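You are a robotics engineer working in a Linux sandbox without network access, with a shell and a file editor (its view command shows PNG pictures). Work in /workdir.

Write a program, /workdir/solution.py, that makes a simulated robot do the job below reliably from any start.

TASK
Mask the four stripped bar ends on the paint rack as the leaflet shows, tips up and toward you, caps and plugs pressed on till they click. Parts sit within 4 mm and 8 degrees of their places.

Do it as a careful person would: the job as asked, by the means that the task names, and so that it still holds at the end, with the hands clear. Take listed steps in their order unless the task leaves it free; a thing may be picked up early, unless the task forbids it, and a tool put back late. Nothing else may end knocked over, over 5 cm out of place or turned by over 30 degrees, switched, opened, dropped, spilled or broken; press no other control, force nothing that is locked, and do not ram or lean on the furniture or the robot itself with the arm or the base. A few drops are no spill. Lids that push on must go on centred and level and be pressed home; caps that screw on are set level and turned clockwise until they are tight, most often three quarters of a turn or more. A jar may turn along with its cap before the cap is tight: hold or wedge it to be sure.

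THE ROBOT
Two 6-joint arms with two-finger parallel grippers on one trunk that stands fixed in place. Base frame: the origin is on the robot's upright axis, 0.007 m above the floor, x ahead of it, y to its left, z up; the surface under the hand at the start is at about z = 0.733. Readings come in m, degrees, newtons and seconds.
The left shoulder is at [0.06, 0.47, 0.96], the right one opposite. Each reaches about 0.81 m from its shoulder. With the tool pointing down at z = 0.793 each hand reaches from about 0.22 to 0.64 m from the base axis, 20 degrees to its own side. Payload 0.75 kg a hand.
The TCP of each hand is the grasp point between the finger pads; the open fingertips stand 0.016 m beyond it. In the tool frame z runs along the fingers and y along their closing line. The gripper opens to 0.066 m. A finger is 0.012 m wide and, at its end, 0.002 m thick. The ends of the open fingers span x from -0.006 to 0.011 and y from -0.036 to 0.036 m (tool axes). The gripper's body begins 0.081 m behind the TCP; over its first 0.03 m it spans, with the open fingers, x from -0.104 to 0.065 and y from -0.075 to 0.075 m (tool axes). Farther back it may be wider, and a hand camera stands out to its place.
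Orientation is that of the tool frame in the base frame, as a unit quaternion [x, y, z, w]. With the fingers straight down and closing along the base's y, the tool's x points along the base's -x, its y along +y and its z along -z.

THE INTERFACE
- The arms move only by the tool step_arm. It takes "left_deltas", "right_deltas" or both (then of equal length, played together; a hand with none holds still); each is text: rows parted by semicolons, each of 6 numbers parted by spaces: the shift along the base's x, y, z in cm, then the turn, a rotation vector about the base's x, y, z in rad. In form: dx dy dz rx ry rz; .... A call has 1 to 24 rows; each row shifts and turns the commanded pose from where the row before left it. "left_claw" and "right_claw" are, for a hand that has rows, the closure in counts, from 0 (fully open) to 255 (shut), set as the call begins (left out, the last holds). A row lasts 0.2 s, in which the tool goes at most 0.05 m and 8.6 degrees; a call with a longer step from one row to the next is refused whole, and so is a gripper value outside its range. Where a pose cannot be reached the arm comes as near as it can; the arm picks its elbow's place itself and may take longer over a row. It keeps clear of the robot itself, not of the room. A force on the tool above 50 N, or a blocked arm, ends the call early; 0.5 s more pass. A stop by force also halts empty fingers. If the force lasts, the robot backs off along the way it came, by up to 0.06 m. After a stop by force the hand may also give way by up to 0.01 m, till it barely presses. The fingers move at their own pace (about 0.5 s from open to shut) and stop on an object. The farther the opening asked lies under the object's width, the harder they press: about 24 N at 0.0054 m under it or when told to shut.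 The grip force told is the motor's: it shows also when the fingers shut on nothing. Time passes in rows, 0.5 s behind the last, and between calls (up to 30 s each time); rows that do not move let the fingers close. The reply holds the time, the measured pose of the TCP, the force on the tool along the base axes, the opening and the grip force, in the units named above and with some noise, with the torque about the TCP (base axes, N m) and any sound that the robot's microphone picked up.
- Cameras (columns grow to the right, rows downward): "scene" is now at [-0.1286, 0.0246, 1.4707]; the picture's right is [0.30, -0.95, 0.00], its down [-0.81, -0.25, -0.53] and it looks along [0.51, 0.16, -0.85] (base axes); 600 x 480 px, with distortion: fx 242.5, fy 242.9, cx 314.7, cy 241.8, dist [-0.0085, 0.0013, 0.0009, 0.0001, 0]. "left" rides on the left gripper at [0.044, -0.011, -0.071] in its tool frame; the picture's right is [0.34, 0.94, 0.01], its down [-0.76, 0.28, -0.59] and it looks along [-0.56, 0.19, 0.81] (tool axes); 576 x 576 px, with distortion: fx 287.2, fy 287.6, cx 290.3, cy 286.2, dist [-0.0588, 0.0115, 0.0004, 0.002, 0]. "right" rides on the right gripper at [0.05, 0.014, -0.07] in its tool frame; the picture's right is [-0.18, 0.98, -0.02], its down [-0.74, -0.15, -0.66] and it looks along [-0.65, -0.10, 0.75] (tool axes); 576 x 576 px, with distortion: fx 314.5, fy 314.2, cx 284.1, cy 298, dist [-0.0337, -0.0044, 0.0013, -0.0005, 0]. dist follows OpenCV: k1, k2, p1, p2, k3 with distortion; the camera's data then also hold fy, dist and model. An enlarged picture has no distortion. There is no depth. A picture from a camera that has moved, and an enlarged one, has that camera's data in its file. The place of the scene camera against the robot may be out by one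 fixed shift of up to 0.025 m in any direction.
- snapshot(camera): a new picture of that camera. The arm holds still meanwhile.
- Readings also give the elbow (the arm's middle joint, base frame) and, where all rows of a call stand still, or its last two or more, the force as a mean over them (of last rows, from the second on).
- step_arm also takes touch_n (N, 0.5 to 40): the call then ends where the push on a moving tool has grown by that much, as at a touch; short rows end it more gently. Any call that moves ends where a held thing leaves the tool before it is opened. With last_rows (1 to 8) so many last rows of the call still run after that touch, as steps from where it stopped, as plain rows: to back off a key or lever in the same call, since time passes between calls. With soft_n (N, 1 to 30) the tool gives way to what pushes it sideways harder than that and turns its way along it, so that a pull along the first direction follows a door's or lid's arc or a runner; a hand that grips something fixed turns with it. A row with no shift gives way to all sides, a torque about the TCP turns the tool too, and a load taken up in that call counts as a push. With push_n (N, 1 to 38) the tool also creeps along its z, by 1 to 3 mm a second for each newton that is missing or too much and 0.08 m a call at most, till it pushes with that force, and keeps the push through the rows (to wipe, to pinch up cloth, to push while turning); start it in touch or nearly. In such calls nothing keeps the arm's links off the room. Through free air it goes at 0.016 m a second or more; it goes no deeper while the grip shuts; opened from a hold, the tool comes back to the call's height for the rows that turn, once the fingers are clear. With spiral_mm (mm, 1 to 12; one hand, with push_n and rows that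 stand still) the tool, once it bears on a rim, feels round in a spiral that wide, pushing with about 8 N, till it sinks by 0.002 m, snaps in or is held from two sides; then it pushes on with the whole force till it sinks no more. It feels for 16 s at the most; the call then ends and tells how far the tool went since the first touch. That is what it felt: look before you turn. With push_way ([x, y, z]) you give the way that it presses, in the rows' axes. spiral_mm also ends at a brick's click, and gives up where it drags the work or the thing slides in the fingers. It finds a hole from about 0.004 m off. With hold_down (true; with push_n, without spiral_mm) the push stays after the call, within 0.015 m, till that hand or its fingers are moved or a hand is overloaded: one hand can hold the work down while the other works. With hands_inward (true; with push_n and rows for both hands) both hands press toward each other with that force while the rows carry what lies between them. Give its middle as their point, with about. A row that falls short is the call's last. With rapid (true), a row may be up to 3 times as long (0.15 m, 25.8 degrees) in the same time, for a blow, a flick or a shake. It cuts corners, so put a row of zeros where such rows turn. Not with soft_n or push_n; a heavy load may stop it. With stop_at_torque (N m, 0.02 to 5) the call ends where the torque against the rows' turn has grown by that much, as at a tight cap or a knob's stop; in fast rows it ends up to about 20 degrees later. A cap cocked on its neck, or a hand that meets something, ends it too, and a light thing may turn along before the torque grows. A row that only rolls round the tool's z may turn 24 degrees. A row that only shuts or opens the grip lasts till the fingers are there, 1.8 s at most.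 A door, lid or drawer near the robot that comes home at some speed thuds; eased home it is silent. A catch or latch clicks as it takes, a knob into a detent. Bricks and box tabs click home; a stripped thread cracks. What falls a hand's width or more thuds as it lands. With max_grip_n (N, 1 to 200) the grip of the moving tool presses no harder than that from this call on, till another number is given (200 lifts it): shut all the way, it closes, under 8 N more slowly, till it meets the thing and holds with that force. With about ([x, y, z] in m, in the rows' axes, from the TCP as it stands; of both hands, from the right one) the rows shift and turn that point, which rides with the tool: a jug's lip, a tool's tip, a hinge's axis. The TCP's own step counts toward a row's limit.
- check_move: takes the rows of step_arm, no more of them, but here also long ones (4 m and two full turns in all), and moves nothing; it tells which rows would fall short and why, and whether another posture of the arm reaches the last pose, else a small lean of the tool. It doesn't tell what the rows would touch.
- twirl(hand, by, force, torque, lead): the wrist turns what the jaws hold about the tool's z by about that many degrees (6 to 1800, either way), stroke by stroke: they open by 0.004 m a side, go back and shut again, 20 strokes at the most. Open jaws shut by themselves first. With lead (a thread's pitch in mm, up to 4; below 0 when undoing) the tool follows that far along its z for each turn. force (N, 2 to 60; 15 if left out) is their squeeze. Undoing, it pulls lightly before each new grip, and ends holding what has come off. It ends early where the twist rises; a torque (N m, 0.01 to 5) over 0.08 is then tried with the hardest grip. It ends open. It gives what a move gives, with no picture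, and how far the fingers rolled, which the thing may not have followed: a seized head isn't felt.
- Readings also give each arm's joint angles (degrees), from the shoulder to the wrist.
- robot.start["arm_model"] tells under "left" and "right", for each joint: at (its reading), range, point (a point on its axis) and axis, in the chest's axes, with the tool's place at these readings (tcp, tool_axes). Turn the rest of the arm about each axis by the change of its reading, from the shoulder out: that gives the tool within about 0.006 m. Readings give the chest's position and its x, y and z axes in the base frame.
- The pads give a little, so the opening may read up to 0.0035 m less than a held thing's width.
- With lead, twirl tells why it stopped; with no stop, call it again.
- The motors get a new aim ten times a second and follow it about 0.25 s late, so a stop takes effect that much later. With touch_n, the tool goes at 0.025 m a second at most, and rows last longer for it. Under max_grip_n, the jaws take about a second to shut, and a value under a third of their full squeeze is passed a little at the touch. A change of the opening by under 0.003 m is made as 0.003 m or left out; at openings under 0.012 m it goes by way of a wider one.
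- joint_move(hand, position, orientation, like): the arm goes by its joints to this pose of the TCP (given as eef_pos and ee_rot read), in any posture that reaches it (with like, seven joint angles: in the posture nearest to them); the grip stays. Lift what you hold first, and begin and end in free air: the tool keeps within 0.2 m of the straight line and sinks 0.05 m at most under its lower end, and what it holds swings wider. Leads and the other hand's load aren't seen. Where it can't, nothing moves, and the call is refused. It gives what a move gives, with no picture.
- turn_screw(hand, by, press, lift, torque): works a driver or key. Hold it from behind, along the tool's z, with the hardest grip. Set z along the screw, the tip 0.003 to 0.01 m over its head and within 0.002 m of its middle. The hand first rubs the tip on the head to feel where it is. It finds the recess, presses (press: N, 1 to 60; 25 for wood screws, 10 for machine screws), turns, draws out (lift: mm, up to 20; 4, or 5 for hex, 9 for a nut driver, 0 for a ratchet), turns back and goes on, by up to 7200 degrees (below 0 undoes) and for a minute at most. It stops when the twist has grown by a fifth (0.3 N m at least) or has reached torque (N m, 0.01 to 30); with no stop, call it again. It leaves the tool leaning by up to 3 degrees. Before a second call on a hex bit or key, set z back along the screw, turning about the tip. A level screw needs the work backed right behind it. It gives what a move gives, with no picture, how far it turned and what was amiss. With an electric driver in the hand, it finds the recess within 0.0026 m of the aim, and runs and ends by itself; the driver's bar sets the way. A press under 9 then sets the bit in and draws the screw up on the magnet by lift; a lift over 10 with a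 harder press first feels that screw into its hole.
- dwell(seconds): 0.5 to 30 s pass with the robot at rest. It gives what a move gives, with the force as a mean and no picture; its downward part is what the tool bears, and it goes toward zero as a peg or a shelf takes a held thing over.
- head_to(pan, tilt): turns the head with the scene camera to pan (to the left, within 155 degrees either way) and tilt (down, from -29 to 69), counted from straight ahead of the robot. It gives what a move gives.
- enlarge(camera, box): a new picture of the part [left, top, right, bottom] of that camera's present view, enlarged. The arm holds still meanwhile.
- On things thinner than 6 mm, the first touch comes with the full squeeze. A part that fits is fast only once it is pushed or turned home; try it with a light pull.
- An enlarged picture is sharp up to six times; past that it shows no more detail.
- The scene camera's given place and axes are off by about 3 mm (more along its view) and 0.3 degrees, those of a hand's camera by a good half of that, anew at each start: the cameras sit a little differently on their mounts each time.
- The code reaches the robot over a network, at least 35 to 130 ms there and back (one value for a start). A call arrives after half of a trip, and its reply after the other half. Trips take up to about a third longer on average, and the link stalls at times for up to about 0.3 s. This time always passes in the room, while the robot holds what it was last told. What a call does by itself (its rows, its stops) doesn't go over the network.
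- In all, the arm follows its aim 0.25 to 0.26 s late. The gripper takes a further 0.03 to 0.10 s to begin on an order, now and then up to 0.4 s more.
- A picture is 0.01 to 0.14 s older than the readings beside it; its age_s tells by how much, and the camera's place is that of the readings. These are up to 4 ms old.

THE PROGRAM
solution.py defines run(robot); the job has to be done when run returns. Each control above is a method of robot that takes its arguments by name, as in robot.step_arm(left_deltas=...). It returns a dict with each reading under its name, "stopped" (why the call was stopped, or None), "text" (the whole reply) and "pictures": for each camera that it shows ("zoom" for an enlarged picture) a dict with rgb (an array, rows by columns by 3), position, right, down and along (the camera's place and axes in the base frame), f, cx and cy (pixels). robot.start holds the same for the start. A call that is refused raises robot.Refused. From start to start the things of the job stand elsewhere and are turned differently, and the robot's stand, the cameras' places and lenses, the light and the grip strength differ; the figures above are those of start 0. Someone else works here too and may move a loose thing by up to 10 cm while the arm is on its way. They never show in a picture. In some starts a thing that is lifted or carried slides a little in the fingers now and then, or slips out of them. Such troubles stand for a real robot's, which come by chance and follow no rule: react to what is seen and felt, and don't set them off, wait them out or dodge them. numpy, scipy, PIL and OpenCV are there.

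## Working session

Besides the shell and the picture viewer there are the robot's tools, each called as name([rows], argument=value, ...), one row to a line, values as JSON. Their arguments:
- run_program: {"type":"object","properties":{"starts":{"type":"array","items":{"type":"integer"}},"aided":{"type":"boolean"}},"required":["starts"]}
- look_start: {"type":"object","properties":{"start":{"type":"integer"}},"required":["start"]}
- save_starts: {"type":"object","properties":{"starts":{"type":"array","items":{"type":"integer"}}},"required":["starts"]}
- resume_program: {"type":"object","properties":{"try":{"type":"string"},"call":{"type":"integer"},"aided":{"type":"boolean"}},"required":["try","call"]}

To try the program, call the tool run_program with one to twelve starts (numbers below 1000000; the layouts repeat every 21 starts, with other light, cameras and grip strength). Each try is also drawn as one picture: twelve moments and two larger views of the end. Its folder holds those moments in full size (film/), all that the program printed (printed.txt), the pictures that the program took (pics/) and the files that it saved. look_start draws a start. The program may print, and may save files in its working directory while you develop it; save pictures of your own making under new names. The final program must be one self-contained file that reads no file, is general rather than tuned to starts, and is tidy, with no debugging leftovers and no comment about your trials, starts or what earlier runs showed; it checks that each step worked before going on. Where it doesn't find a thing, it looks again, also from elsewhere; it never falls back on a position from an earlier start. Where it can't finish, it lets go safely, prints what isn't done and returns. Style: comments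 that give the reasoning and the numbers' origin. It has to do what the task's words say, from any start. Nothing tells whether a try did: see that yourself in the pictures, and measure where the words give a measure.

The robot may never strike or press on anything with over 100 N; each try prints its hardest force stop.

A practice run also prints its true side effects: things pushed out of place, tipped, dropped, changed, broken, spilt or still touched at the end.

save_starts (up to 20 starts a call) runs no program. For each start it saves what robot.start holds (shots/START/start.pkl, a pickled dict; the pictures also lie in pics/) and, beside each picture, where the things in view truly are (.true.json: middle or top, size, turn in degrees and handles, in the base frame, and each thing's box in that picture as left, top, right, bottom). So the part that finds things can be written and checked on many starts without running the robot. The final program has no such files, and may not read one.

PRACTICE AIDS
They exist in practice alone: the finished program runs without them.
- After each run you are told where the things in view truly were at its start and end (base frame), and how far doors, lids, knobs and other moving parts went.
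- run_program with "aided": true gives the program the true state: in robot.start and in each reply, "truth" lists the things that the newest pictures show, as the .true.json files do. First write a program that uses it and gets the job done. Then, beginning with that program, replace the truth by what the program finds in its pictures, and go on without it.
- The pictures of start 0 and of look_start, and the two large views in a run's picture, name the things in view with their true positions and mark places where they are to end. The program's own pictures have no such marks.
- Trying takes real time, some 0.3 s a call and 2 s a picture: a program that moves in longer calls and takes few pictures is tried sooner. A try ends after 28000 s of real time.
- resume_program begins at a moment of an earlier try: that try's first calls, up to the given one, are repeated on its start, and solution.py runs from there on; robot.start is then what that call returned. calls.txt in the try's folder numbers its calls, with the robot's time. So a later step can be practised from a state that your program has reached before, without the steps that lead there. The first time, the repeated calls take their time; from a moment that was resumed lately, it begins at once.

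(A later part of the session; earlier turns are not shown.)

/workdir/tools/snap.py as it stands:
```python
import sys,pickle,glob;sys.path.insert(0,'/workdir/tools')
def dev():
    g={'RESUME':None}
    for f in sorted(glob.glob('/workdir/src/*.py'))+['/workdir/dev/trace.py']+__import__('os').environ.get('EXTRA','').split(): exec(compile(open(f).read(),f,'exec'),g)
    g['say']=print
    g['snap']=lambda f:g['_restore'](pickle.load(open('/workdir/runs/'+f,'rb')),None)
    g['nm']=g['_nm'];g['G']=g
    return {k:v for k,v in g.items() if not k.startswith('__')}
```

```bash
cd /workdir && cat src/e_world.py
```

```text
# ---------------------------------------------------------------- what is known

class Thing:
    def __init__(self, kind, slot):
        self.kind, self.shape, self.slot = kind, SHAPES[kind], slot
        self.turn = np.eye(3)  # the orientation that its slot's small turn is counted from
        self.hand = None       # the side that holds it; its slot is then in that tool's frame
        self.seat = None       # the number of the pin that it is mounted over
        self.home = False      # seen to be all the way on
        self.known = False
        self.last_place = np.zeros(2)  # where it was when it went missing


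class World:
    """One Kalman filter over the arms' and cameras' errors and the poses of all things.

    The true tool lies degrees away from its reading, but nearly all of that is a fixed offset of
    each joint, which pictures of known things reveal. The rest, the "wobble", is remembered only
    as long as the hand stays near the same place.
    """
    OFFSETS = {"left": slice(0, 6), "right": slice(6, 12)}
    WOBBLE = {"left": slice(12, 18), "right": slice(18, 24)}
    MOUNT = {"left": slice(24, 30), "right": slice(30, 36), "scene": slice(36, 42)}
    TABLE, SCALE = 42, 43
    WOBBLE_SPREAD = spread(.5, .12)

    def __init__(self, start):
        kinds = ["rack", "holder"] + 4 * list(ORDER)
        self.things = [Thing(kind, slice(44 + 6 * i, 50 + 6 * i)) for i, kind in enumerate(kinds)]
        self.rack, self.holder = self.things[:2]
        self.joints, self.opening, self.squeeze, self.last_look = {}, {}, {}, {}
        self.at_pin, self.snaps, self.pops = None, Counter(), Counter()  # sounds, by the pin being worked at
        self.read(start)
        self.mounts = {side: inverse(arm_pose(side, self.joints[side])[0]) @ told_pose(start["pictures"][side])
                       for side in SIDES}  # each hand camera's pose in its tool's frame, as told
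        self.x = np.zeros(44 + 6 * len(kinds))
        self.x[[self.TABLE, self.SCALE]] = .74, 1.01
        self.P = np.zeros((len(self.x),) * 2)
        # The spreads are a little wider than the errors that the robot's description names.
        for side in SIDES:
            self.loosen(self.OFFSETS[side], np.diag(np.array([.8, .5, .5, 2.5, 1.5, 2]) * DEG) ** 2)
            self.loosen(self.WOBBLE[side], self.WOBBLE_SPREAD)
            self.loosen(self.MOUNT[side], spread(1.6, .2))
        self.loosen(self.MOUNT["scene"], spread(14, 1.2))
        self.P[self.TABLE, self.TABLE], self.P[self.SCALE, self.SCALE] = .012 ** 2, .06 ** 2

    @property
    def table(self):
        return self.x[self.TABLE]

    @property
    def scale(self):
        return self.x[self.SCALE]

    def known(self, kind=None):
        return [thing for thing in self.things if thing.known and kind in (None, thing.kind)]

    def missing(self, kind):
        return [thing for thing in self.things if thing.kind == kind and not thing.known]

    def lose(self, thing):
        thing.known, thing.last_place = False, self.pose(thing)[:2, 3]

    def held(self, side):
        return next((thing for thing in self.known() if thing.hand == side), None)

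    def read(self, reply):
        for side in SIDES:
            self.joints[side] = read_joints(reply, side)
            self.opening[side], self.squeeze[side] = reply[side + "_grip_width"], reply[side + "_gripper_force"]
        self.hear(reply)

    def hear(self, reply):
        """A cap or plug snaps as it takes, and pops if it comes loose again."""
        heard = str(reply.get("heard"))
        self.snaps[self.at_pin] += heard.count("snap") + heard.count("click")
        self.pops[self.at_pin] += heard.count("pop")

    def clicks_owed(self, number):
        """How many of the cap and plug over this pin are not known to be fast."""
        return sum(bool(self.mounted(kind, number)) for kind in CLICKING) - self.snaps[number] + self.pops[number]

    def loosen(self, slot, covariance):
        self.P[slot, slot] += covariance

    # Each of the next four returns a pose and its twist per entry of the state.

    def tool(self, side):
        T, per_joint = arm_pose(side, self.joints[side] + self.x[self.OFFSETS[side]])
        J = np.zeros((6, len(self.x)))
        J[:, self.OFFSETS[side]], J[:, self.WOBBLE[side]] = per_joint, np.eye(6)
        return nudged(T, self.x[self.WOBBLE[side]]), J

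    def _carried(self, side, local, slot):
        tool, J = self.tool(side) if side else (np.eye(4), np.zeros((6, len(self.x))))
        T = tool @ nudged(local, self.x[slot])
        J = lever(T[:3, 3] - tool[:3, 3]) @ J
        J[:, slot] = both(tool)
        return T, J

    def camera(self, picture):
        name = picture.camera
        if name == "scene":
            return self._carried(None, picture.told, self.MOUNT[name])
        return self._carried(name, self.mounts[name], self.MOUNT[name])

    def locate(self, thing):
        return self._carried(thing.hand, frame(R=thing.turn), thing.slot)

    def pose(self, thing):
        return self.locate(thing)[0]

    def skin(self, shape, pose):
        return apply(pose, shape.skin * self.scale)

    def _relative(self, viewer, thing):
        (A, JA), (B, JB) = viewer, self.locate(thing)
        return inverse(A) @ B, both(A.T) @ (JB - lever(B[:3, 3] - A[:3, 3]) @ JA)

    def expected(self, picture, thing):
        """The thing's pose as the picture should show it, and its twist per entry of the state."""
        T, J = self._relative(self.camera(picture), thing)
        T[:3, 3] /= self.scale
        J[:3, self.SCALE] -= T[:3, 3]
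        J[:3] /= self.scale
        return T, J

    def to_picture(self, picture, pose):
        T = inverse(self.camera(picture)[0]) @ pose
        return frame(T[:3, 3] / self.scale, T[:3, :3])

    def from_picture(self, picture, pose):
        return self.camera(picture)[0] @ frame(pose[:3, 3] * self.scale, pose[:3, :3])

    def mounted(self, kind, number):
        return next((thing for thing in self.known(kind) if thing.seat == number), None)

    def is_covered(self, thing):
        """Whether another part is mounted on top of this one."""
        return (thing.seat is not None and thing.kind not in CLICKING
                and any(self.mounted(kind, thing.seat) for kind in ORDER[ORDER.index(thing.kind) + 1:]))

    def loose(self, kind):
        return [thing for thing in self.known(kind) if thing.seat is None]

    def open_seats(self, kind):
        return [number for number in range(4) if not self.mounted(kind, number)]

    def seat_on(self, kind, number):
        """What a part is mounted on, and its pose in that thing's frame (unscaled)."""
        if kind == "spindle":
            return self.rack, frame((pin_foot(number) + (PIN_HEIGHT - TRAVEL[kind]) * EZ) * MM)
        if kind == "plug":
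            home = on_bend(BEND) + (TIP_LENGTH - STEM) * TIP_AXIS
            return self.mounted("bar", number), frame(home * MM, rot(EY * (np.pi / 2 - BEND)))
        return self.mounted("spindle", number), frame(EZ * (SPINDLE_HEIGHT - TRAVEL[kind]) * MM, rot(EZ * np.pi))

    def seat(self, kind, number):
        """A part's pose when it is home. What isn't mounted yet is taken to be in its place."""
        base, local = self.seat_on(kind, number)
        under = self.pose(base) if base else self.seat("bar" if kind == "plug" else "spindle", number)
        pose = under @ frame(local[:3, 3] * self.scale, local[:3, :3])
        # A bar end is square to the rack, whichever way its spindle is turned.
        return spun(pose, self.pose(self.rack) @ local) if kind == "bar" else pose

    def proud(self, thing):
        """How far a mounted part is short of home."""
        return (inverse(self.seat(thing.kind, thing.seat)) @ self.pose(thing))[2, 3]

    def is_cocked(self, thing, degrees):
        return angle_between(self.pose(thing)[:3, 2], self.seat(thing.kind, thing.seat)[:3, 2]) > degrees * DEG

    def skew(self, bar):
        """The angle by which a mounted bar end is off square. Once it is plugged, the plug's place tells it best."""
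        plug, back = self.mounted("plug", bar.seat), inverse(self.seat("bar", bar.seat))
        return heading((back @ self.pose(plug))[:3, 3] if plug and plug.home else (back @ self.pose(bar))[:3, 0])

    def _put(self, thing, pose, J, noise, hand=None):
        """Forget where the thing was. J tells what its new pose depends on."""
        linked = J @ self.P
        self.P[thing.slot], self.P[:, thing.slot] = linked, linked.T
        self.P[thing.slot, thing.slot] = linked @ J.T + noise
        self.x[thing.slot] = np.r_[pose[:3, 3], 0, 0, 0]
        thing.turn, thing.hand, thing.seat, thing.home, thing.known = pose[:3, :3].copy(), hand, None, False, True

    def put_on_table(self, thing, pose, doubt=30.0, lies_flat=True):
        J = np.zeros((6, len(self.x)))
        J[2, self.TABLE] = 1
        lift, tilt = (.2, .3) if lies_flat else (3, 6)
        self._put(thing, pose, J, spread([doubt, doubt, lift], [tilt, tilt, 3]))

    def put_on(self, thing, base, local, noise):
        """The thing sits on another, at `local` (unscaled) in that one's frame."""
        T, J = self.locate(base)
        arm = T[:3, :3] @ local[:3, 3]
        J = lever(arm * self.scale) @ J
        J[:3, self.SCALE] += arm
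        self._put(thing, frame(T[:3, 3] + arm * self.scale, (T @ local)[:3, :3]), J, noise)

    def put_in_hand(self, thing, side, held, noise):
        """The pads centre and square the thing; along them it stays where it was seen."""
        J = self._relative(self.tool(side), thing)[1]
        self._put(thing, held, J * np.array([1, 0, 1, 0, 1, 0])[:, None], noise, side)

    def put_on_seat(self, thing, number, pose):
        """The part is on its seat, at about this pose. All these fits have some play."""
        base = self.seat_on(thing.kind, number)[0]
        local = inverse(self.pose(base)) @ pose
        cocked = angle_between(pose[:3, 2], self.seat(thing.kind, number)[:3, 2]) > 5 * DEG
        noise = spread(2, 5) if cocked else spread([.4, .4, 2], [1.5, 1.5, 3])
        self.put_on(thing, base, frame(local[:3, 3] / self.scale, local[:3, :3]), both(pose) @ noise @ both(pose).T)
        thing.seat = number

    def swing(self, number, angle):
        """What is mounted over a pin was turned about it."""
        pivot = self.seat("bar", number)
        for thing in self.known():
            if thing.seat == number:
                pose = pivot @ frame(R=rot(EZ * angle)) @ inverse(pivot) @ self.pose(thing)
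                self.x[thing.slot], thing.turn = np.r_[pose[:3, 3], 0, 0, 0], pose[:3, :3]

    def jostle(self, number):
        """What is mounted over a pin was touched: it may have rocked in its play and swung round."""
        pivot = self.seat("bar", number)[:3, 3]
        J = np.zeros((len(self.x), 6))
        for thing in self.known():
            if thing.seat == number:
                J[thing.slot] = lever(self.pose(thing)[:3, 3] - pivot)
                self.loosen(thing.slot, spread(.3, .7))
        self.P += J @ spread(.3, [.8, .8, 3]) @ J.T

    def prepare(self, picture):
        """Let the wobble fade by the way gone since the last picture, and note what hides what."""
        side, picture.covers = picture.camera, []
        if side != "scene":
            way = twist_between(self.last_look.get(side, np.eye(4)), picture.told)
            keep = np.exp(-np.linalg.norm(way / np.repeat([.15, 30 * DEG], 3)) - .02)
            self.last_look[side], slot = picture.told, self.WOBBLE[side]
            self.x[slot] *= keep
            self.P[slot] *= keep
            self.P[:, slot] *= keep
            self.loosen(slot, (1 - keep ** 2) * self.WOBBLE_SPREAD)
            mount, opening = nudged(self.mounts[side], self.x[self.MOUNT[side]]), self.opening[side]
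            picture.covers.append((side, 0, picture.size,
                                   lambda points: behind_fingers(opening, mount[:3, 3], apply(mount, points))))
        for thing in self.known():
            self.add_cover(picture, thing)

    def add_cover(self, picture, thing):
        pose = self.expected(picture, thing)[0]
        pixels, back = picture.project(apply(pose, thing.shape.skin[::5])), inverse(pose)
        if picture.inside(pixels).any():
            picture.covers.append((thing, pixels.min(0) - 8, pixels.max(0) + 8,
                                   lambda points: thing.shape.hides(back[:3, 3], apply(back, points))))

    def absorb(self, picture, sightings):
        """Update the state from {thing: sighting}; returns those that agree with all the rest."""
        if not sightings:
            return {}
        before = self.x.copy()
        weights = np.ones(len(sightings))
        for _ in range(4):
            rows = [(sighting, *self.expected(picture, thing)) for thing, sighting in sightings.items()]
            H = np.vstack([sighting.root @ J for sighting, _, J in rows])
            misfit = np.concatenate([sighting.misfit(T) for sighting, T, _ in rows]) + H @ (self.x - before)
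            HP = H @ self.P
            gain = np.linalg.solve(HP @ H.T + np.diag(np.repeat(1 / weights, 6)), HP).T
            self.x = before + gain @ misfit
            squares = ((misfit - H @ (self.x - before)).reshape(-1, 6) ** 2).sum(1)
            weights = 1 / (1 + (squares / 25) ** 2)
        self.P -= gain @ HP
        self.P = (self.P + self.P.T) / 2
        return {thing: sighting for (thing, sighting), square in zip(sightings.items(), squares) if square < 80}

    def preview(self, side, q):
        """How the bearings of the things that a hand would see from these joint angles depend on the state."""
        now, self.joints[side] = self.joints[side], q
        camera, mount = self._carried(side, self.mounts[side], self.MOUNT[side]), self.mounts[side]
        self.joints[side] = now
        things = self.known()
        places = apply(inverse(camera[0]), np.array([self.x[thing.slot][:3] for thing in things]))
        shown = ((places[:, 2] < .38) & (abs(places[:, :2]).max(1) < .75 * places[:, 2])
                 & ~behind_fingers(self.opening[side], mount[:3, 3], apply(mount, places)))
        return np.vstack([np.zeros((0, len(self.x)))] + [
            np.c_[np.eye(2), -places[i, :2] / places[i, 2]] @ self._relative(camera, things[i])[1][:3] / places[i, 2]
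            for i in np.flatnonzero(shown)])

    def observe(self, picture, things, at_least=1):
        """Look for things where they are expected and learn from them; returns {thing: sighting}.

        While the camera's pose is vague only the small, round things match, and it takes several
        to be sure of them. They settle it, and a second round gets the long ones.
        """
        matched = self.match(picture, things)
        seen = self.absorb(picture, matched if len(matched) >= at_least else {})
        if seen:
            seen.update(self.absorb(picture, self.match(picture, [t for t in things if t not in seen])))
        return seen

    def sight(self, picture, thing, poses, reach, freedom=spread(2, 3), floor=.45):
        """The best fit to a thing that is near one of these poses, if its quality is over the floor."""
        poses = [self.to_picture(picture, pose) for pose in poses]
        sighting = picture.best_fit(thing.shape, poses, reach, freedom, thing, tries=4 + len(poses) // 50)
        if (sighting and sighting.quality > floor and shows_colour(picture, thing, sighting.pose)
                and (thing.known or not is_double(picture, thing.kind, sighting.pose))):
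            return sighting
        return None

    def in_view(self, picture, thing):
        """The thing's expected outline, if enough of it shows to know it by."""
        pose = self.expected(picture, thing)[0]
        if any(cover[0] is thing for cover in picture.covers) and picture.f * MM > .65 * pose[2, 3]:
            outline = picture.outline(thing.shape, pose, thing)
            if len(outline[0]) >= max(22, .1 * len(thing.shape.edges)):
                return outline
        return None

    def match(self, picture, things):
        entries, options, rows, noise = [], [], [], []
        for thing in things:
            outline = self.in_view(picture, thing)
            if outline is None:
                continue
            (points, pixels, normals), (pose, J) = outline, self.expected(picture, thing)
            middle = apply(pose, points).mean(0)
            per_m = picture.f / middle[2]
            row = per_m * np.c_[np.eye(2), -middle[:2] / middle[2]] @ (lever(middle - pose[:3, 3]) @ J)[:3]
            reach = 3.5 * np.sqrt(np.diag(row @ self.P @ row.T).max()) + 2 * MM * per_m
            scores, step = picture.shift_scores(pixels, normals, min(reach, 90), MM * per_m)
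            found = np.array(peaks(scores, .2, 2)[:6])
            if len(found):
                # A true outline scores 0.4 to 0.9 and clutter up to about 0.25.
                worth = 30 * (found[:, 0] - .15) * min(1, len(points) / 70) ** .5
                options.append(np.c_[worth, (found[:, 1:] - len(scores) // 2) * step])
                noise.append(np.linalg.inv(normals.T @ normals / len(normals) + .01 * np.eye(2)) * step ** 2)
                entries.append((thing, pose, J, per_m))
                rows.append(row)
        if not entries:
            return {}
        H = np.vstack(rows)
        S = H @ self.P @ H.T + block_diag(*noise)
        shifts = consistent_shifts(options, S, noise)
        if not shifts:
            return {}
        used = np.ravel([(2 * i, 2 * i + 1) for i in shifts])
        gain = np.linalg.solve(S[np.ix_(used, used)], H[used] @ self.P).T
        change, P = gain @ np.concatenate(list(shifts.values())), self.P - gain @ H[used] @ self.P
        sightings = {}
        for i, shift in shifts.items():
            thing, pose, J, per_m = entries[i]
            start = shifted(nudged(pose, J @ change), np.r_[shift - rows[i] @ change, 0] / per_m)
            sighting = picture.fit(thing.shape, start, 2 * J @ P @ J.T + spread(.5, .7), thing)
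            if sighting and sighting.quality > .33:
                sightings[thing] = sighting
        return sightings


def consistent_shifts(options, S, noise):
    """Choose at most one shift per thing, so that together they are likeliest.

    options holds rows (worth, du, dv) for each thing, S the joint covariance of all shifts.
    Each of the best rows is tried as a seed and then grown by whatever fits it best.
    """
    def grow(seed):
        mean, cov, chosen, total, offers = np.zeros(len(S)), S, {}, 0.0, seed
        while offers:
            gains = []
            for i, rows in offers.items():
                pair = slice(2 * i, 2 * i + 2)
                off, own = rows[:, 1:] - mean[pair], cov[pair, pair]
                gain = rows[:, 0] - (np.sum(off @ np.linalg.inv(own) * off, 1)
                                     + np.log(np.linalg.det(own) / np.linalg.det(noise[i]))) / 2
                gains.append((gain.max(), i, gain.argmax()))
            gain, i, row = max(gains)
            if gain < 0:
                break
            pair, total, chosen[i] = slice(2 * i, 2 * i + 2), total + gain, offers[i][row, 1:]
            share = cov[:, pair] @ np.linalg.inv(cov[pair, pair])
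            mean, cov = mean + share @ (chosen[i] - mean[pair]), cov - share @ cov[pair]
            offers = {j: rows for j, rows in enumerate(options) if j not in chosen}
        return total, chosen

    seeds = sorted(((row[0], i, j) for i, rows in enumerate(options) for j, row in enumerate(rows)), reverse=True)
    return max((grow({i: options[i][j:j + 1]}) for _, i, j in seeds[:8]), key=lambda result: result[0])[1]
```

```bash
cd /workdir && cat src/f_search.py
```

```text
# ---------------------------------------------------------------- finding things

# Hue (degrees) and saturation ranges of the parts' tops, wide enough for the cameras' colour casts.
# Shape tells the parts apart; colour only rules out look-alikes such as the painted bar ends.
COLOURS = {"collar": ((140, 220), (.22, 1)), "cap": ((-5, 39), (.45, 1)), "plug": ((27, 70), (.45, 1)),
           "spindle": ((8, 55), (.15, .68)), "bar": ((-60, 300), (0, .38))}
# The circles on top of an upright part: their height and radii, and a radius with plain colour (mm).
TOP_CIRCLES = {"collar": (8.5, (16, 11.5), 14), "cap": (14, (15.5,), 7), "plug": (25.5, (10.3,), 5),
               "spindle": (69, (9.8,), 4), "bar": (RING_HEIGHT, (16, 11), 13.5)}
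# Which way is down in a part's own frame when it lies on its side: the faces of its convex hull.
ON_SIDE = {"spindle": [(1, 0, .08)], "collar": [], "cap": [EX], "plug": [EX],
           "bar": [(.075, .993, -.089), (.075, -.993, -.089)]}


def has_colour(kind, rgb, slack=0):
    """Which of these colours (... x 3) a part of that kind may have. Its shaded sides need a slack of 1."""
    hue, saturation, value = cv2.cvtColor(np.float32(rgb).reshape(-1, 1, 3) / 255, cv2.COLOR_RGB2HSV)[:, 0].T
    hue = (hue + 60) % 360 - 60
    (hue_low, hue_high), (low, high) = COLOURS[kind] + slack * np.array([[-7, 7], [-.12, .18]])
    return ((hue >= hue_low) & (hue <= hue_high) & (saturation >= low) & (saturation <= high)
            & (value > (.18 if kind == "bar" else 0)))


def shows_colour(picture, thing, pose):
    """Whether the picture has a part's colour where it would show at this pose.

    A cap or plug that could be anywhere has to have more of it: wood and its glints come close to their hues.
    """
    points = thing.shape.skin[::7]
    points = apply(pose, points[~thing.shape.hides(inverse(pose)[:3, 3], points)])
    pixels = picture.project(points[picture.shows(points, thing)])
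    share = .66 if thing.kind in CLICKING and not thing.known else .45
    return len(pixels) > 0 and has_colour(thing.kind, sample(picture.smooth, pixels), slack=1).mean() > share


def is_double(picture, kind, pose):
    """Whether what shows at this pose is mostly a known part of the same kind."""
    behind = 3 * apply(pose, SHAPES[kind].skin[::7])
    return any(isinstance(owner, Thing) and owner.kind == kind and hides(behind).mean() > .55
               for owner, _, _, hides in picture.covers)


def standing(kind, place, yaw=0.0):
    """The pose of a thing that stands upright at that place."""
    if kind == "bar":  # its ring is taller than its tube, so it tips forward a little
        return frame(place + .3 * MM * EZ, rot(EZ * yaw) @ rot(EY * 1.1 * DEG))
    return frame(place, rot(EZ * yaw))


def lying(world, kind, place, down, yaw_step):
    """The poses, at all yaws, of a part that rests on that place with `down` (own frame) downward."""
    tip = rot(unit(np.cross(down, -EZ) + 1e-9 * EY) * angle_between(np.array(down), -EZ))
    skin = world.skin(SHAPES[kind], frame(R=tip))
    centred = frame(-np.r_[skin[:, :2].mean(0), skin[:, 2].min()], tip)
    yaws = np.arange(0, 360, yaw_step) if kind == "bar" or abs(tip[2, 2]) < .999 else [0]
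    return [frame(place, rot(EZ * yaw * DEG)) @ centred for yaw in yaws]


class TopView:
    """A picture laid out on the table's plane, a pixel per mm; rows follow x and columns y."""
    CORNER, SIZE = np.array([.16, -.64]), (680, 1280)  # all that the arms can reach

    def __init__(self, world, picture):
        self.world, self.picture, self.level = world, picture, world.table
        camera = world.camera(picture)[0]
        self.eye, back = camera[:3, 3], inverse(camera)
        lens = np.r_[np.c_[np.eye(2) * picture.f, picture.centre], [EZ]]
        plane = lens @ np.c_[back[:3, 1] * MM, back[:3, 0] * MM, apply(back, np.r_[self.CORNER, self.level])]
        self.rgb, self.covered = (
            cv2.warpPerspective(image, plane, self.SIZE[::-1], flags=cv2.INTER_LINEAR | cv2.WARP_INVERSE_MAP)
            for image in (picture.rgb, picture.rgb.any(2).astype(np.uint8)))
        rows, columns = np.ogrid[:self.SIZE[0], :self.SIZE[1]]
        behind = plane[2, 0] * columns + plane[2, 1] * rows + plane[2, 2] < .02
        self.rgb[behind] = self.covered[behind] = 0
        self.field = edge_field(self.rgb)

    def magnification(self, height):
        return (self.eye[2] - self.level) / (self.eye[2] - self.level - height)

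    def foot(self, column, row, height):
        """The place on the table under a point of that height which shows at this pixel."""
        shown = self.CORNER + np.array([row, column]) * MM
        return np.r_[self.eye[:2] + (shown - self.eye[:2]) / self.magnification(height), self.level]

    def pixels(self, points):
        shown = self.eye[:2] + (points[:, :2] - self.eye[:2]) * self.magnification(points[:, 2:] - self.level)
        return (shown - self.CORNER)[:, ::-1] / MM

    def share(self, bare, points):
        """The share of these points that show against what was bare."""
        return sample(bare, self.pixels(points) * len(bare) / self.SIZE[0]).mean()

    def circles(self, kind):
        """Places where the top of an upright part of that kind seems to be, likeliest first."""
        height, radii, plain = TOP_CIRCLES[kind]
        height *= self.world.scale * MM
        size = self.world.scale * self.magnification(height)
        v, u = np.mgrid[-24:25, -24:25]
        ring = sum(np.exp(-(np.hypot(u, v) - radius * size) ** 2 / 1.5) for radius in radii)
        scores = sum(cv2.filter2D(channel, -1, wave(2 * np.arctan2(v, u)) * ring / ring.sum())
                     for channel, wave in zip(self.field, (np.cos, np.sin)))
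        angle = np.arange(16) * np.pi / 8
        dimmest = .8 * np.median(self.rgb[self.covered > 0][::50]) if kind == "bar" else 0
        places = []
        for _, column, row in peaks(scores, .3, 4):
            colour = np.median(sample(self.rgb, [column, row] + plain * size * np.c_[np.cos(angle), np.sin(angle)]), 0)
            if has_colour(kind, colour)[0] and colour.min() >= dimmest:
                places.append(self.foot(column, row, height))
        return places

    def boards(self, half_x, half_y, height, yaws):
        """Places and yaws at which a board's top face (sizes in mm) seems to be, likeliest first."""
        height *= self.world.scale * MM
        half_x, half_y = (round(half * self.world.scale * self.magnification(height) / 2) for half in (half_x, half_y))
        cos, sin = edge_field(cv2.resize(self.rgb, None, fx=.5, fy=.5, interpolation=cv2.INTER_AREA))
        found = []
        for yaw in yaws:
            turn = cv2.getRotationMatrix2D((cos.shape[1] / 2, cos.shape[0] / 2), yaw / DEG, 1)
            upright = cv2.warpAffine(np.float32(cos * np.cos(2 * yaw) - sin * np.sin(2 * yaw)), turn,
                                     cos.shape[::-1], flags=cv2.INTER_LINEAR | cv2.WARP_INVERSE_MAP)
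            ends = cv2.dilate(cv2.blur(upright, (1, 2 * half_x + 1)), np.ones((1, 2)))
            sides = cv2.dilate(cv2.blur(-upright, (2 * half_y + 1, 1)), np.ones((2, 1)))
            edges = np.array([np.roll(ends, half_y, 1), np.roll(ends, -half_y, 1),
                              np.roll(sides, half_x, 0), np.roll(sides, -half_x, 0)])
            for score, column, row in peaks(edges.mean(0) + edges.min(0), .5, 10)[:3]:
                found.append((score, self.foot(*(2 * turn @ [column, row, 1] - .5), height), yaw))
        return [entry[1:] for entry in sorted(found, key=lambda entry: -entry[0])]

    def strays(self, kind, bare):
        """Places where something of that kind's colour shows on what was bare, likeliest first."""
        explained = np.zeros(self.SIZE, np.uint8)
        for thing in self.world.known():
            pose = self.world.pose(thing)
            points = thing.shape.skin if thing.kind in ORDER else thing.shape.edges[:, :3]
            for pixel in self.pixels(apply(pose, points * self.world.scale)).clip(-9999, 9999):
                cv2.circle(explained, (int(pixel[0]), int(pixel[1])), 5, 1, -1)
        coloured = cv2.dilate(np.uint8(has_colour(kind, self.rgb, slack=.5).reshape(self.SIZE)), np.ones((5, 5)))
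        open_ground = cv2.resize(bare, self.SIZE[::-1]) & cv2.erode(self.covered, np.ones((9, 9))) & (1 - explained)
        scores = cv2.GaussianBlur(np.hypot(*self.field) ** 2 * coloured * open_ground, (0, 0), 12)
        return [self.foot(column, row, 12 * MM) for _, column, row in peaks(scores, .03, 20)]


def clearance(world, points):
    """How high these points are over the table and the boards."""
    gap = points[:, 2].min() - world.table
    for board in world.known("rack") + world.known("holder"):
        local, size = apply(inverse(world.pose(board)), points), np.array(BOARDS[board.kind]) * world.scale * MM
        gap = (local[(abs(local[:, :2]) < size[:2] - 2.5 * MM).all(1), 2] - size[2]).min(initial=gap)
    return gap


def adopt(world, picture, thing, sighting, height=None):
    """Enter a thing where its line of sight has it that high over the table, or else at rest on something."""
    pose, eye = world.from_picture(picture, sighting.pose), world.camera(picture)[0][:3, 3]
    upright = thing.kind in BOARDS or pose[2, 2] > np.cos(10 * DEG)
    if upright:
        pose = standing(thing.kind, pose[:3, 3], heading(pose[:3, 0]))
    skin, ray = world.skin(thing.shape, pose), (pose[:3, 3] - eye) / (pose[2, 3] - eye[2])
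    if height is None:
        lift = min(world.table - skin[:, 2].min() + steps(0, 18, .4) * MM,
                   key=lambda lift: abs(clearance(world, skin + ray * lift)) + .1 * abs(lift))
    else:
        lift = world.table + height - pose[2, 3]
    # Its size in the picture tells its height to about 7 mm. What shows far higher is caught on other things.
    caught = not upright and lift < -16 * MM
    world.put_on_table(thing, pose if caught else shifted(pose, ray * lift), lies_flat=upright)
    world.loosen(thing.slot, spread(7 * caught, 0))
    thing.known = bool(world.absorb(picture, {thing: sighting}))
    if thing.known:
        world.add_cover(picture, thing)


def search_freedom(world, pose):
    """How far a fit may stray from a rough pose: mostly along the view, while the scale is vague."""
    freedom = spread(2, 2)
    freedom[:3, :3] += np.outer(pose[:3, 3], pose[:3, 3]) * (.04 if len(world.known()) < 3 else .006) ** 2
    return freedom


def is_taken(world, place):
    return any(np.linalg.norm(world.pose(thing)[:3, 3] - place) < .015 for thing in world.known() if thing.kind in ORDER)


def find_at(world, picture, kind, places, floor, height=None):
    """Enter the missing parts of a kind at those of the places where one shows best."""
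    found = []
    for place in places:
        if not is_taken(world, place):
            yaws = np.arange(0, 360, 3) * DEG if kind == "bar" else [0]
            poses = [world.to_picture(picture, standing(kind, place, yaw)) for yaw in yaws]
            sighting = picture.best_fit(SHAPES[kind], poses, 3 * MM, search_freedom(world, poses[0]))
            if sighting and sighting.quality > floor:
                found.append((sighting, place))
    for sighting, place in sorted(found, key=lambda entry: -entry[0].quality):
        if world.missing(kind) and not is_taken(world, place) and not is_double(picture, kind, sighting.pose):
            adopt(world, picture, world.missing(kind)[0], sighting, height)


def find_upright(world, picture, floor=.52):
    """Search a picture for the boards and upright parts whose places aren't known.

    A part's true outline fits with a quality of 0.55 to 0.9, a wrong one with up to about 0.5.
    """
    for kind in ("cap", "collar", "spindle", "bar"):
        if world.missing(kind):
            find_at(world, picture, kind, TopView(world, picture).circles(kind)[:18 if kind == "bar" else 50], floor)
    if not world.rack.known:  # it faces the robot
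        boards = TopView(world, picture).boards(*BOARDS["rack"], np.arange(-36, 37, 1.2) * DEG)
        find_board(world, picture, world.rack, [standing("rack", *board) for board in boards[:12]])
    holes = np.outer([-1.5, -.5, .5, 1.5], EY * PLUG_PITCH * world.scale * MM)
    if not world.holder.known:  # it is under a row of plugs, or at any angle under a last one
        tops = TopView(world, picture).circles("plug")[:10]
        rows = [(a, heading(b - a) + np.pi / 2) for a, b in combinations(tops, 2)
                if abs(np.linalg.norm(b - a) / (PLUG_PITCH * world.scale * MM) - [1, 2, 3]).min() < .12]
        rows = rows or product(tops[:2], np.arange(0, 180, 2) * DEG)
        find_board(world, picture, world.holder, [standing("holder", *row) @ frame(hole) for row in rows for hole in holes])
    if world.holder.known and world.missing("plug"):
        height = HOLE_FLOOR * world.scale * MM
        find_at(world, picture, "plug", apply(world.pose(world.holder), holes + EZ * height), floor, height)


def find_board(world, picture, thing, poses):
    poses = [world.to_picture(picture, pose) for pose in poses]
    sighting = poses and picture.best_fit(thing.shape, poses, 3 * MM, search_freedom(world, poses[0]), tries=5)
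    if sighting and sighting.quality > .4:
        adopt(world, picture, thing, sighting, 0)


def polished(picture, thing, sighting):
    """A fit reaches only 2 mm far. So try turns and distances round it, till nothing better turns up."""
    turns = [rot(np.multiply(turn, DEG)) for turn in product((-13, 0, 13), (-13, 0, 13), (-4, 0, 4))]
    while True:
        middle = apply(sighting.pose, thing.shape.skin.mean(0))
        poses = [frame(middle * distance, turn) @ frame(-middle) @ sighting.pose for turn in turns for distance in (.97, 1, 1.03)]
        better = picture.best_fit(thing.shape, poses, 4 * MM, spread(8, 8), thing, tries=6)
        if not better or better.merit < 1.02 * sighting.merit:
            return sighting
        sighting = better


def find_fallen(world, picture, thing, bare, floor):
    """Search a picture for a part that lies on any of its faces or leans on something."""
    kind, view = thing.kind, TopView(world, picture)
    if kind == "bar":
        leaning_ways = [rot(EX * roll * DEG) @ [slope, 0, -1] for roll in range(-120, 121, 30) for slope in (-.3, 0, .3, .6)]
    else:
        leaning_ways = [rot(EY * tilt * DEG) @ -EZ for tilt in range(15, 91 if kind == "collar" else 180, 15)]
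    reach, places, sightings = np.ptp(thing.shape.skin, axis=0).max() / 3 + 10 * MM, view.strays(kind, bare), []
    for downs, count in (([-EZ, *ON_SIDE[kind]] + [EZ] * (kind not in ("collar", "bar")), 6), (leaning_ways, 2)):
        for place in places[:count]:
            poses = [pose for down in downs for pose in lying(world, kind, place, down, 12 if reach < .03 else 6)]
            sighting = world.sight(picture, thing, poses, reach, spread(8, 8), .4)
            if sighting and view.share(bare, world.skin(thing.shape, world.from_picture(picture, sighting.pose))) > .6:
                sightings.append(sighting)
        if any(sighting.quality > (.75 if kind == "bar" else .62) for sighting in sightings):
            break
    sightings.sort(key=lambda sighting: -sighting.merit)
    if kind == "bar":
        sightings = [polished(picture, thing, sighting) for sighting in sightings[:3]]
    best = max(sightings, key=lambda sighting: sighting.merit, default=None)
    if best and best.quality > floor:
        adopt(world, picture, thing, best)


def find_on_seat(world, picture, thing, number, swing=6):
    """Look for a part anywhere along a seat or cocked at its mouth, a bar end swung by up to so many degrees."""
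    kind = thing.kind
    seat, travel = world.seat(kind, number), TRAVEL[kind] * world.scale * MM
    offsets = [frame(EZ * proud) for proud in steps(0, travel, 3 * MM)]
    offsets += [frame(EZ * (travel - depth * MM), rot(rot(EZ * way * DEG) @ EY * tilt * DEG))
                for depth, tilt in ((7, 8), (3, 8), (5, 16), (2, 16), (2, 25), (0, 34))
                for way in ((0,) if kind == "bar" else range(0, 360, 45 if tilt < 20 else 20))]
    poses = [seat @ frame(R=rot(EZ * yaw * DEG)) @ offset
             for yaw in (steps(-swing, swing, 4) if kind == "bar" else (0,)) for offset in offsets]
    sighting = world.sight(picture, thing, poses, 3 * MM, floor=.38 if thing.known else .45)
    if sighting:
        seen = inverse(seat) @ world.from_picture(picture, sighting.pose)
        straight = seat @ frame(EZ * (inverse(seat) @ poses[sighting.choice])[2, 3], rot(EZ * heading(seen[:3, 0])))
        world.put_on_seat(thing, number, poses[sighting.choice] if seen[2, 2] < np.cos(6 * DEG) else straight)
    thing.known = bool(sighting and world.absorb(picture, {thing: sighting}))
    # A click tells more than a picture. A bar end's height shows poorly, and its cap will press it home.
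    slack = 7 if kind in CLICKING and world.clicks_owed(number) <= 0 else 4.5 if kind == "bar" else 2.8
    thing.home = thing.known and world.proud(thing) < slack * MM
    for other in world.known():
        if thing.home and kind in ("bar", "cap") and other.kind in ("collar", "bar") and other.seat == number:
            other.home = True
    return thing.known


def find_swung(world, picture, thing, swing, floor=.45):
    """Look for a mounted bar end, or its plug, that may have swung by up to so many degrees."""
    pivot, yaws = world.seat("bar", thing.seat), steps(-swing, swing, 2.5) * DEG
    poses = [pivot @ frame(R=rot(EZ * yaw)) @ inverse(pivot) @ world.pose(thing) for yaw in yaws]
    sighting = world.sight(picture, thing, poses, 4 * MM, floor=floor)
    if not sighting:
        return False
    world.swing(thing.seat, yaws[sighting.choice])
    world.jostle(thing.seat)
    found = bool(world.absorb(picture, {thing: sighting}))
    world.prepare(picture)
    return found


def find_missing(world, picture, bare, floor):
    """Search a picture for all whose place isn't known: on the open seats, upright, and fallen."""
    for kind, number in product(ORDER, range(4)):
        base = world.seat_on(kind, number)[0]
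        if world.missing(kind) and base and base.known and not world.mounted(kind, number):
            find_on_seat(world, picture, world.missing(kind)[0], number, 40)
    world.prepare(picture)
    find_upright(world, picture, max(floor, .52))
    for kind in ORDER:
        for thing in world.missing(kind):
            find_fallen(world, picture, thing, bare, floor)


def stitched(tiles):
    """One picture's data from enlarged parts of the same view."""
    f = tiles[0]["f"]
    corners = np.array([(np.array(corner) - (tile["cx"], tile["cy"])) * f / tile["f"]
                        for tile in tiles for corner in ((0, 0), np.shape(tile["rgb"])[1::-1])])
    centre, size = -corners.min(0), tuple(int(n) for n in np.ptp(corners, axis=0))
    rgb = np.zeros(size[::-1] + (3,), np.uint8)
    for tile in tiles:
        zoom = f / tile["f"]
        place = np.c_[np.eye(2) * zoom, centre - zoom * np.array([tile["cx"], tile["cy"]])]
        source = np.ascontiguousarray(tile["rgb"], np.uint8)
        core = np.pad(np.ones(np.subtract(source.shape[:2], 6), np.uint8), 3)
        inner = cv2.warpAffine(core, place, size, flags=cv2.INTER_NEAREST) > 0
        rgb[inner] = cv2.warpAffine(source, place, size, flags=cv2.INTER_CUBIC)[inner]
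    return dict(tiles[0], rgb=rgb, cx=centre[0], cy=centre[1])
```

```bash
cd /workdir && cat tools/log.sh tools/rep.py tools/replay.py; cat dev/trace.py | head -80; ls runs/033_start244 | head -20
```

```text
#!/bin/bash
# log.sh run [from] [to] [width]
grep -v '^  File\|^    [a-zA-Z~^]\|^   *[~^]' /workdir/runs/$1/say.txt | awk -v a=${2:-0} -v b=${3:-99999} '($1+0>=a && $1+0<=b) || $1!~/^[0-9]/' | sed 's/  */ /g;s/\[ /[/g;s/ \]/]/g' | cut -c1-${4:-170}
# offline: J,args=at('020_start7','inspect0479') -> Job with the current code, fed by the recorded try
import sys,os,pickle,glob;sys.path.insert(0,'/workdir/tools')
from snap import *
from replay import Play
G=dev()['G'];globals().update({k:v for k,v in G.items() if not k.startswith('_')})
os.makedirs('/workdir/tmp/o',exist_ok=True);os.chdir('/workdir/tmp/o')
def quiet(): G['say']=lambda *a:None;G['_overlay']=lambda *a:None
def at(run,name):
    f='/workdir/data/rep/%s/%s.pkl'%(run,name);S=pickle.load(open(f if os.path.exists(f) else '/workdir/runs/%s/%s.pkl'%(run,name),'rb'));J=G['_restore'](S,Play(run,S['n']))
    return J,[J.arms[a] if isinstance(a,str) else J.world.things[a] if isinstance(a,int) else a for a in S.get('args',[])]
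# replay.py run : feeds the logged replies through the run's own solution.py; dumps data/rep/run/iNNNN.pkl (state before each inspect/take_stock/look_at_held) and colour samples
import sys,os,pickle,json,glob,shutil,cv2,numpy as np
def pic(f):
    d=json.load(open(f[:-3]+'json'));d['rgb']=cv2.imread(f)[:,:,::-1].copy();return d
class Play:
    class Refused(Exception): pass
    def __init__(s,run,n=0):
        s.d='/workdir/runs/'+run;s.L=pickle.load(open(s.d+'/log.pkl','rb'));s.n=n
        f=s.d+'/start.pkl';s.start=pickle.load(open(f if os.path.exists(f) else '/workdir/shots/%s/start.pkl'%run.split('start')[1],'rb'))
    def __getattr__(s,name):
        def f(**k):
            if s.n>=len(s.L): raise KeyboardInterrupt('end of log')
            nm,kk,r=s.L[s.n];s.n+=1
            if nm!=name: raise KeyboardInterrupt('diverged at %d %s/%s'%(s.n,nm,name))
            if name not in('enlarge','snapshot'): return dict(r,pictures={})
            F=sorted(glob.glob(s.d+'/pics/*.png'),key=lambda p:int(os.path.basename(p).split('_')[0]));p=F[-1-sum(l[0] in('enlarge','snapshot') for l in s.L[s.n:])]
            return dict(r,pictures={os.path.basename(p)[:-4].split('_')[1]:pic(p)})
        return f
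if __name__=='__main__':
    run=sys.argv[1];g={};exec(compile(open('/workdir/runs/%s/solution.py'%run).read(),'sol','exec'),g)
    out='/workdir/data/rep/'+run;shutil.rmtree(out,True);os.makedirs(out);os.chdir(out);g['_overlay']=lambda *a:None;D=g['_D'];J=g['Job'];W=g['World'];cols=[]
    def hook(name):
        f=getattr(J,name)
        def h(s,*a,**k):
            S=g['_snap'](s);S['args']=[x.side if isinstance(x,g['Arm']) else s.world.things.index(x) if isinstance(x,g['Thing']) else x for x in a];pickle.dump(S,open('%s%04d.pkl'%(name,D.n),'wb'));return f(s,*a,**k)
        setattr(J,name,h)
    for n in('inspect','take_stock','look_at_held','look_at_swing'): hook(n)
    ab=W.absorb
    def absorb(s,p,ss):
        r=ab(s,p,ss)
        for t,si in r.items():
            if t.kind in g['ORDER']:
                P=t.shape.skin[::7];P=g['apply'](si.pose,P[~t.shape.hides(g['inverse'](si.pose)[:3,3],P)]);px=p.project(P[p.shows(P,t)])
                if len(px): cols.append((t.kind,p.camera,D.n,si.quality,g['sample'](p.smooth,px)))
        return r
    W.absorb=absorb
    try: g['run'](Play(run))
    except KeyboardInterrupt as e: print(e)
    pickle.dump(cols,open('cols.pkl','wb'));print(run,D.n)


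# ================================================================ development tracing
import pickle as _pk, time as _tm, traceback as _tb
np.set_printoptions(suppress=True, linewidth=220)
class _D: n=0; job=None; depth=0; clock=0; log=[]
def say(*a): print('%4d %6.1f '%(_D.n,_D.clock)+'  '*_D.depth,*a,file=open('say.txt','a'))
def _nm(t): return '%s%d'%(t.kind,(t.slot.start-56)//6%4)
def _tw(t): return '%s %s'%((t[:3]/MM).round(1),(t[3:]/DEG).round(1))
def _s(a):
    if isinstance(a,Thing): return _nm(a)
    if isinstance(a,Arm): return a.side
    if isinstance(a,Carry): return 'carry(%s %.1f pitch %.0f from %s to %s)'%(a.side,a.cost,np.degrees(np.arctan2(-a.held[0,2],-a.held[2,2])),a.start[:3,3].round(3),a.end[:3,3].round(3)) if a.side else 'none'
    if isinstance(a,(tuple,list)): return '('+','.join(_s(x) for x in a)+')'
    if isinstance(a,np.ndarray): return str(a[:3,3].round(4)) if a.shape==(4,4) else str(a.round(3)) if a.size<7 else '..'
    if isinstance(a,float): return '%.4g'%a
    if isinstance(a,(Picture,dict)): return '.'
    return str(a)
class _Robot:
    def __init__(s,r): s._r=r; s.start=r.start; s.Refused=r.Refused
    def __getattr__(s,name):
        def f(**k):
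            r=getattr(s._r,name)(**k);_D.n+=1;_D.clock=r.get('clock',_D.clock);_D.log.append((name,k,{a:b for a,b in r.items() if a not in('pictures','truth')}))
            if 'truth' in r: _D.truth=r['truth']
            if name=='step_arm':
                ex=[l for l in r['text'].split('\n') if not l.startswith(('left_','right_','clock','chest','head','truth')) and 'joints allow a turn' not in l and 'stops so far' not in l]
                if ex or r['stopped']: say('!!',r['stopped'],ex)
            return r
        return f
def _wrap(cls,name,after=None,quiet=False):
    if not hasattr(cls,name): return
    f=getattr(cls,name)
    def g(self,*a,**k):
        if not quiet: say(name,*[_s(x) for x in a])
        _D.depth+=not quiet;n0=_D.n;t0=_tm.process_time()
        try: r=f(self,*a,**k)
        except Mishap as e:
            if not hasattr(e,'said'): e.said=1;say('MISHAP',e)
            raise
        finally: _D.depth-=not quiet
        if after: after(self,r,a,k,_D.n-n0,_tm.process_time()-t0)
        return r
    setattr(cls,name,g)
def _overlay(W,p,seen,tag=''):
    im=(255*(p.rgb/255.)**.75).astype(np.uint8)
    for t in W.known():
        if any(c[0] is t for c in p.covers):
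            for u in p.outline(t.shape,W.expected(p,t)[0],t)[1]: cv2.circle(im,tuple(int(a) for a in u*16),10 if p.camera=='scene' else 18,(0,255,0) if t in seen else (255,0,255),-1,cv2.LINE_AA,4)
    cv2.imwrite('o%04d%s.jpg'%(_D.n,tag),im[:,:,::-1],[cv2.IMWRITE_JPEG_QUALITY,88])
_obs=World.observe
def _observe(W,p,things,*a,**k):
    x0=W.x.copy();seen=_obs(W,p,things,*a,**k);miss=[_nm(t) for t in things if t not in seen and W.in_view(p,t) is not None]
    say('see',p.camera,' '.join('%s:%.0f/%.0f'%(_nm(t),s.quality*100,(s.misfit(W.expected(p,t)[0])**2).sum()) for t,s in seen.items()),'MISS '+','.join(miss) if miss else '',*(['wob',_tw(W.x[W.WOBBLE[p.camera]])] if p.camera!='scene' else []),*['| %s moved %s'%(_nm(t),_tw((W.x-x0)[t.slot])) for t in seen if t.hand or np.abs((W.x-x0)[t.slot][:3]).max()>.7*MM and _D.n>45])
    _overlay(W,p,seen);return seen
World.observe=_observe
def _F(a): return 'F %s w %.1f/%.1f'%(np.array(a.reply[a.side+'_ft_force']),a.opening/MM,a.reply[a.side+'_gripper_force'])
_wrap(Arm,'settle',lambda s,r,a,k,n,t:say('settle',n,_tw(twist_between(a[0],s.tool)),'q',(s.q/DEG).round()),True)
_wrap(Arm,'line',lambda s,r,a,k,n,t:say('line',a[0][:3,3].round(4),_tw(twist_between(a[0],s.tool)),_F(s)),True)
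_wrap(Arm,'grip',lambda s,r,a,k,n,t:say('grip %.1f'%(a[0]/MM),_F(s)),True)
_wrap(Job,'travel',lambda s,r,a,k,n,t:say('travel',a[0].side,a[1][:3,3].round(3),_tw(twist_between(a[1],a[0].tool)),'q',(a[0].q/DEG).round(),'cpu %.1f'%t),True)
_wrap(Job,'inspect',lambda s,r,a,k,n,t:say('inspect',_nm(a[1]),'proud %.1f'%(s.world.proud(a[1])/MM),'home',a[1].home,'owed',s.world.clicks_owed(a[1].seat),'skew',[round(float(s.world.skew(b)/DEG),1) for b in s.world.known('bar') if b.seat==a[1].seat]),True)
_wrap(World,'sight',lambda s,r,a,k,n,t:say('sight',_nm(a[1]),r and 'q %.2f #%d/%d'%(r.quality,r.choice,len(a[2])),r and _tw(both(s.pose(a[1]).T)@twist_between(s.pose(a[1]),s.from_picture(a[0],r.pose)))) or setattr(_D,'pic',a[0]),True)
_wrap(Job,'look_at_held',lambda s,r,a,k,n,t:say('held',_nm(a[1]),_tw(s.world.x[a[1].slot]),'w %.1f'%(a[0].opening/MM)),True)
def _trail(name,fmt):
    cls=Job if hasattr(Job,name) else Arm;f=getattr(cls,name)
    def g(self,*a,**k):
        arm=a[0] if cls is Job else self;out=[];snd=arm.send
        def send(*b,**kk):
            try: snd(*b,**kk)
            finally: out.append(fmt(arm,a))
        arm.send=send
        try: return f(self,*a,**k)
        finally: del arm.send;say(name,' '.join(out))
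    setattr(cls,name,g)
def _off(arm,home,point,axis): d=(apply(arm.tool,point)-apply(home,point))/MM;return '%.1f/%.1f'%(d@axis,np.linalg.norm(d-(d@axis)*axis))
_trail('slide',lambda arm,a:_off(arm,*a[1:4])+'*'*int(arm.strain.any()))
_trail('bear_on',lambda arm,a:_off(arm,arm_pose(arm.side,a[0])[0],a[2],-a[1])+':%.0fN'%(-np.array(arm.reply[arm.side+'_ft_force'])@a[1]))
for _n in('pick','free_hands','search_by_hand','put_away','sweep','set_down','mount','press','get_to_know','overview','take_stock','reseat','remount','square'): _wrap(Job,_n)
_wrap(Schedule,'next_carry',lambda s,r,a,k,n,t:say('PLAN',_s(r),'cpu %.1f'%t),True)
_wrap(Job,'get_to_know',lambda s,r,a,k,n,t:say('known',len(s.world.known()),'off',(s.world.x[:12]/DEG).round(2),'sd',(np.sqrt(np.diag(s.world.P))[:12]/DEG).round(2),'z %.4f k %.4f'%(s.world.table,s.world.scale)) or cv2.imwrite('clutter.png',np.vstack([s.clutter.bare[::-1,::-1]*255,np.uint8(np.sqrt(s.clutter.height[::-1,::-1]/.3)*255)])),True)
calls.txt
clutter.png
film
film.png
log.pkl
o0012.jpg
o0014.jpg
o0017.jpg
o0020.jpg
o0023.jpg
o0026.jpg
o0028.jpg
o0031.jpg
o0034.jpg
o0043.jpg
o0046.jpg
o0050.jpg
o0059.jpg
o0063.jpg
o0066.jpg
```

```bash
cd /workdir && grep -n -E "!!|Setback|PLAN" runs/033_start244/say.txt | cut -c1-170 | head -40
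```

```text
24:  32   76.0  PLAN (spindle2,carry(right 2.1 pitch -48 from [ 0.414 -0.261  0.741] to [ 0.616 -0.025  0.759]),2) cpu 0.8
36:  43   95.5    !! FAULTS {'spindle': (1, 0.0), 'collar': (2, 0.0), 'bar': (0, 0.47750082652980785), 'cap': (3, 0.37654534507515797), 'plug': (1, 0.0)}
56:  63  127.3  PLAN (spindle1,carry(right 1.3 pitch 32 from [0.46  0.053 0.741] to [ 0.619 -0.15   0.759]),0) cpu 0.4
70:  76  154.0    !! DROP spindle1 0.0 [0.468 0.055 0.796]
104:  87  173.0  PLAN (spindle0,carry(right 1.6 pitch -32 from [ 0.36  -0.307  0.741] to [ 0.62  -0.15   0.759]),0) cpu 0.7
136: 114  223.7  PLAN (spindle3,carry(left 2.1 pitch 40 from [0.585 0.263 0.741] to [0.615 0.037 0.759]),3) cpu 0.6
169: 140  269.5  PLAN (spindle1,carry(left 4.8 pitch 108 from [0.521 0.053 0.755] to [0.4   0.025 0.758]),None) cpu 15.0
190: 154  310.6  PLAN (spindle1,carry(right 2.2 pitch -48 from [0.4   0.025 0.758] to [ 0.617 -0.087  0.759]),1) cpu 1.5
209: 164  328.2  PLAN (spindle1,carry(right 2.3 pitch 72 from [0.406 0.024 0.758] to [ 0.617 -0.087  0.76 ]),1) cpu 1.3
246: 198  382.8  PLAN (collar3,carry(right 1.4 pitch 24 from [ 0.522 -0.181  0.742] to [ 0.619 -0.149  0.831]),0) cpu 2.9
278: 222  424.7  PLAN (collar2,carry(right 1.6 pitch 40 from [ 0.531 -0.023  0.741] to [ 0.617 -0.087  0.831]),1) cpu 1.4
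310: 250  468.0  PLAN (collar0,carry(right 1.9 pitch 48 from [ 0.427 -0.358  0.741] to [ 0.616 -0.025  0.831]),2) cpu 1.2
323: 260  488.5    !! DROP collar0 0.0 [ 0.426 -0.36   0.785]
335: 269  497.5  PLAN (collar1,carry(left 1.9 pitch 40 from [ 0.482 -0.062  0.741] to [0.614 0.038 0.831]),3) cpu 2.2
367: 293  537.3  PLAN (collar0,carry(right 2.7 pitch -40 from [ 0.428 -0.358  0.741] to [ 0.616 -0.025  0.831]),2) cpu 0.7
408: 325  598.7    !! stopped in row 6 (right hand): the force on the tool passed its limit at 50 N (the readings are from after the stop); the commanded pose is now the 
413: 325  598.7      !! TIGHT 0.5 clutter 0
414: 326  599.9      !! stopped in row 3 (right hand): the force on the tool passed its limit at 78 N (the readings are from after the stop); the commanded pose is now th
419: 326  599.9      !! TIGHT 0.4 clutter 0
420: 327  601.2      !! stopped in row 3 (right hand): the force on the tool passed its limit at 73 N (the readings are from after the stop); the commanded pose is now th
425: 327  601.2      !! TIGHT 0.5 clutter 0
426: 328  602.5      !! stopped in row 4 (right hand): the force on the tool passed its limit at 75 N (the readings are from after the stop); the commanded pose is now th
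431: 328  602.5      !! TIGHT 0.6 clutter 0
432: 329  603.7      !! stopped in row 3 (right hand): the force on the tool passed its limit at 83 N (the readings are from after the stop); the commanded pose is now th
437: 329  603.7      !! TIGHT 0.4 clutter 0
438: 330  605.0      !! stopped in row 3 (right hand): the force on the tool passed its limit at 68 N (the readings are from after the stop); the commanded pose is now th
443: 330  605.0      !! TIGHT 0.6 clutter 0
444: 331  606.3      !! stopped in row 3 (right hand): the force on the tool passed its limit at 75 N (the readings are from after the stop); the commanded pose is now th
449: 331  606.3      !! TIGHT 0.6 clutter 0
450: 332  607.6      !! stopped in row 3 (right hand): the force on the tool passed its limit at 79 N (the readings are from after the stop); the commanded pose is now th
453: 332  607.6  !! TIGHT 0.5 clutter 0
454: 333  608.8  !! stopped in row 3 (right hand): the force on the tool passed its limit at 66 N (the readings are from after the stop); the commanded pose is now the me
457: 333  608.8  !! TIGHT 0.4 clutter 0
458: 334  610.1  !! stopped in row 3 (right hand): the force on the tool passed its limit at 68 N (the readings are from after the stop); the commanded pose is now the me
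461: 334  610.1  !! TIGHT 0.4 clutter 0
462: 335  611.3  !! stopped in row 3 (right hand): the force on the tool passed its limit at 62 N (the readings are from after the stop); the commanded pose is now the me
```

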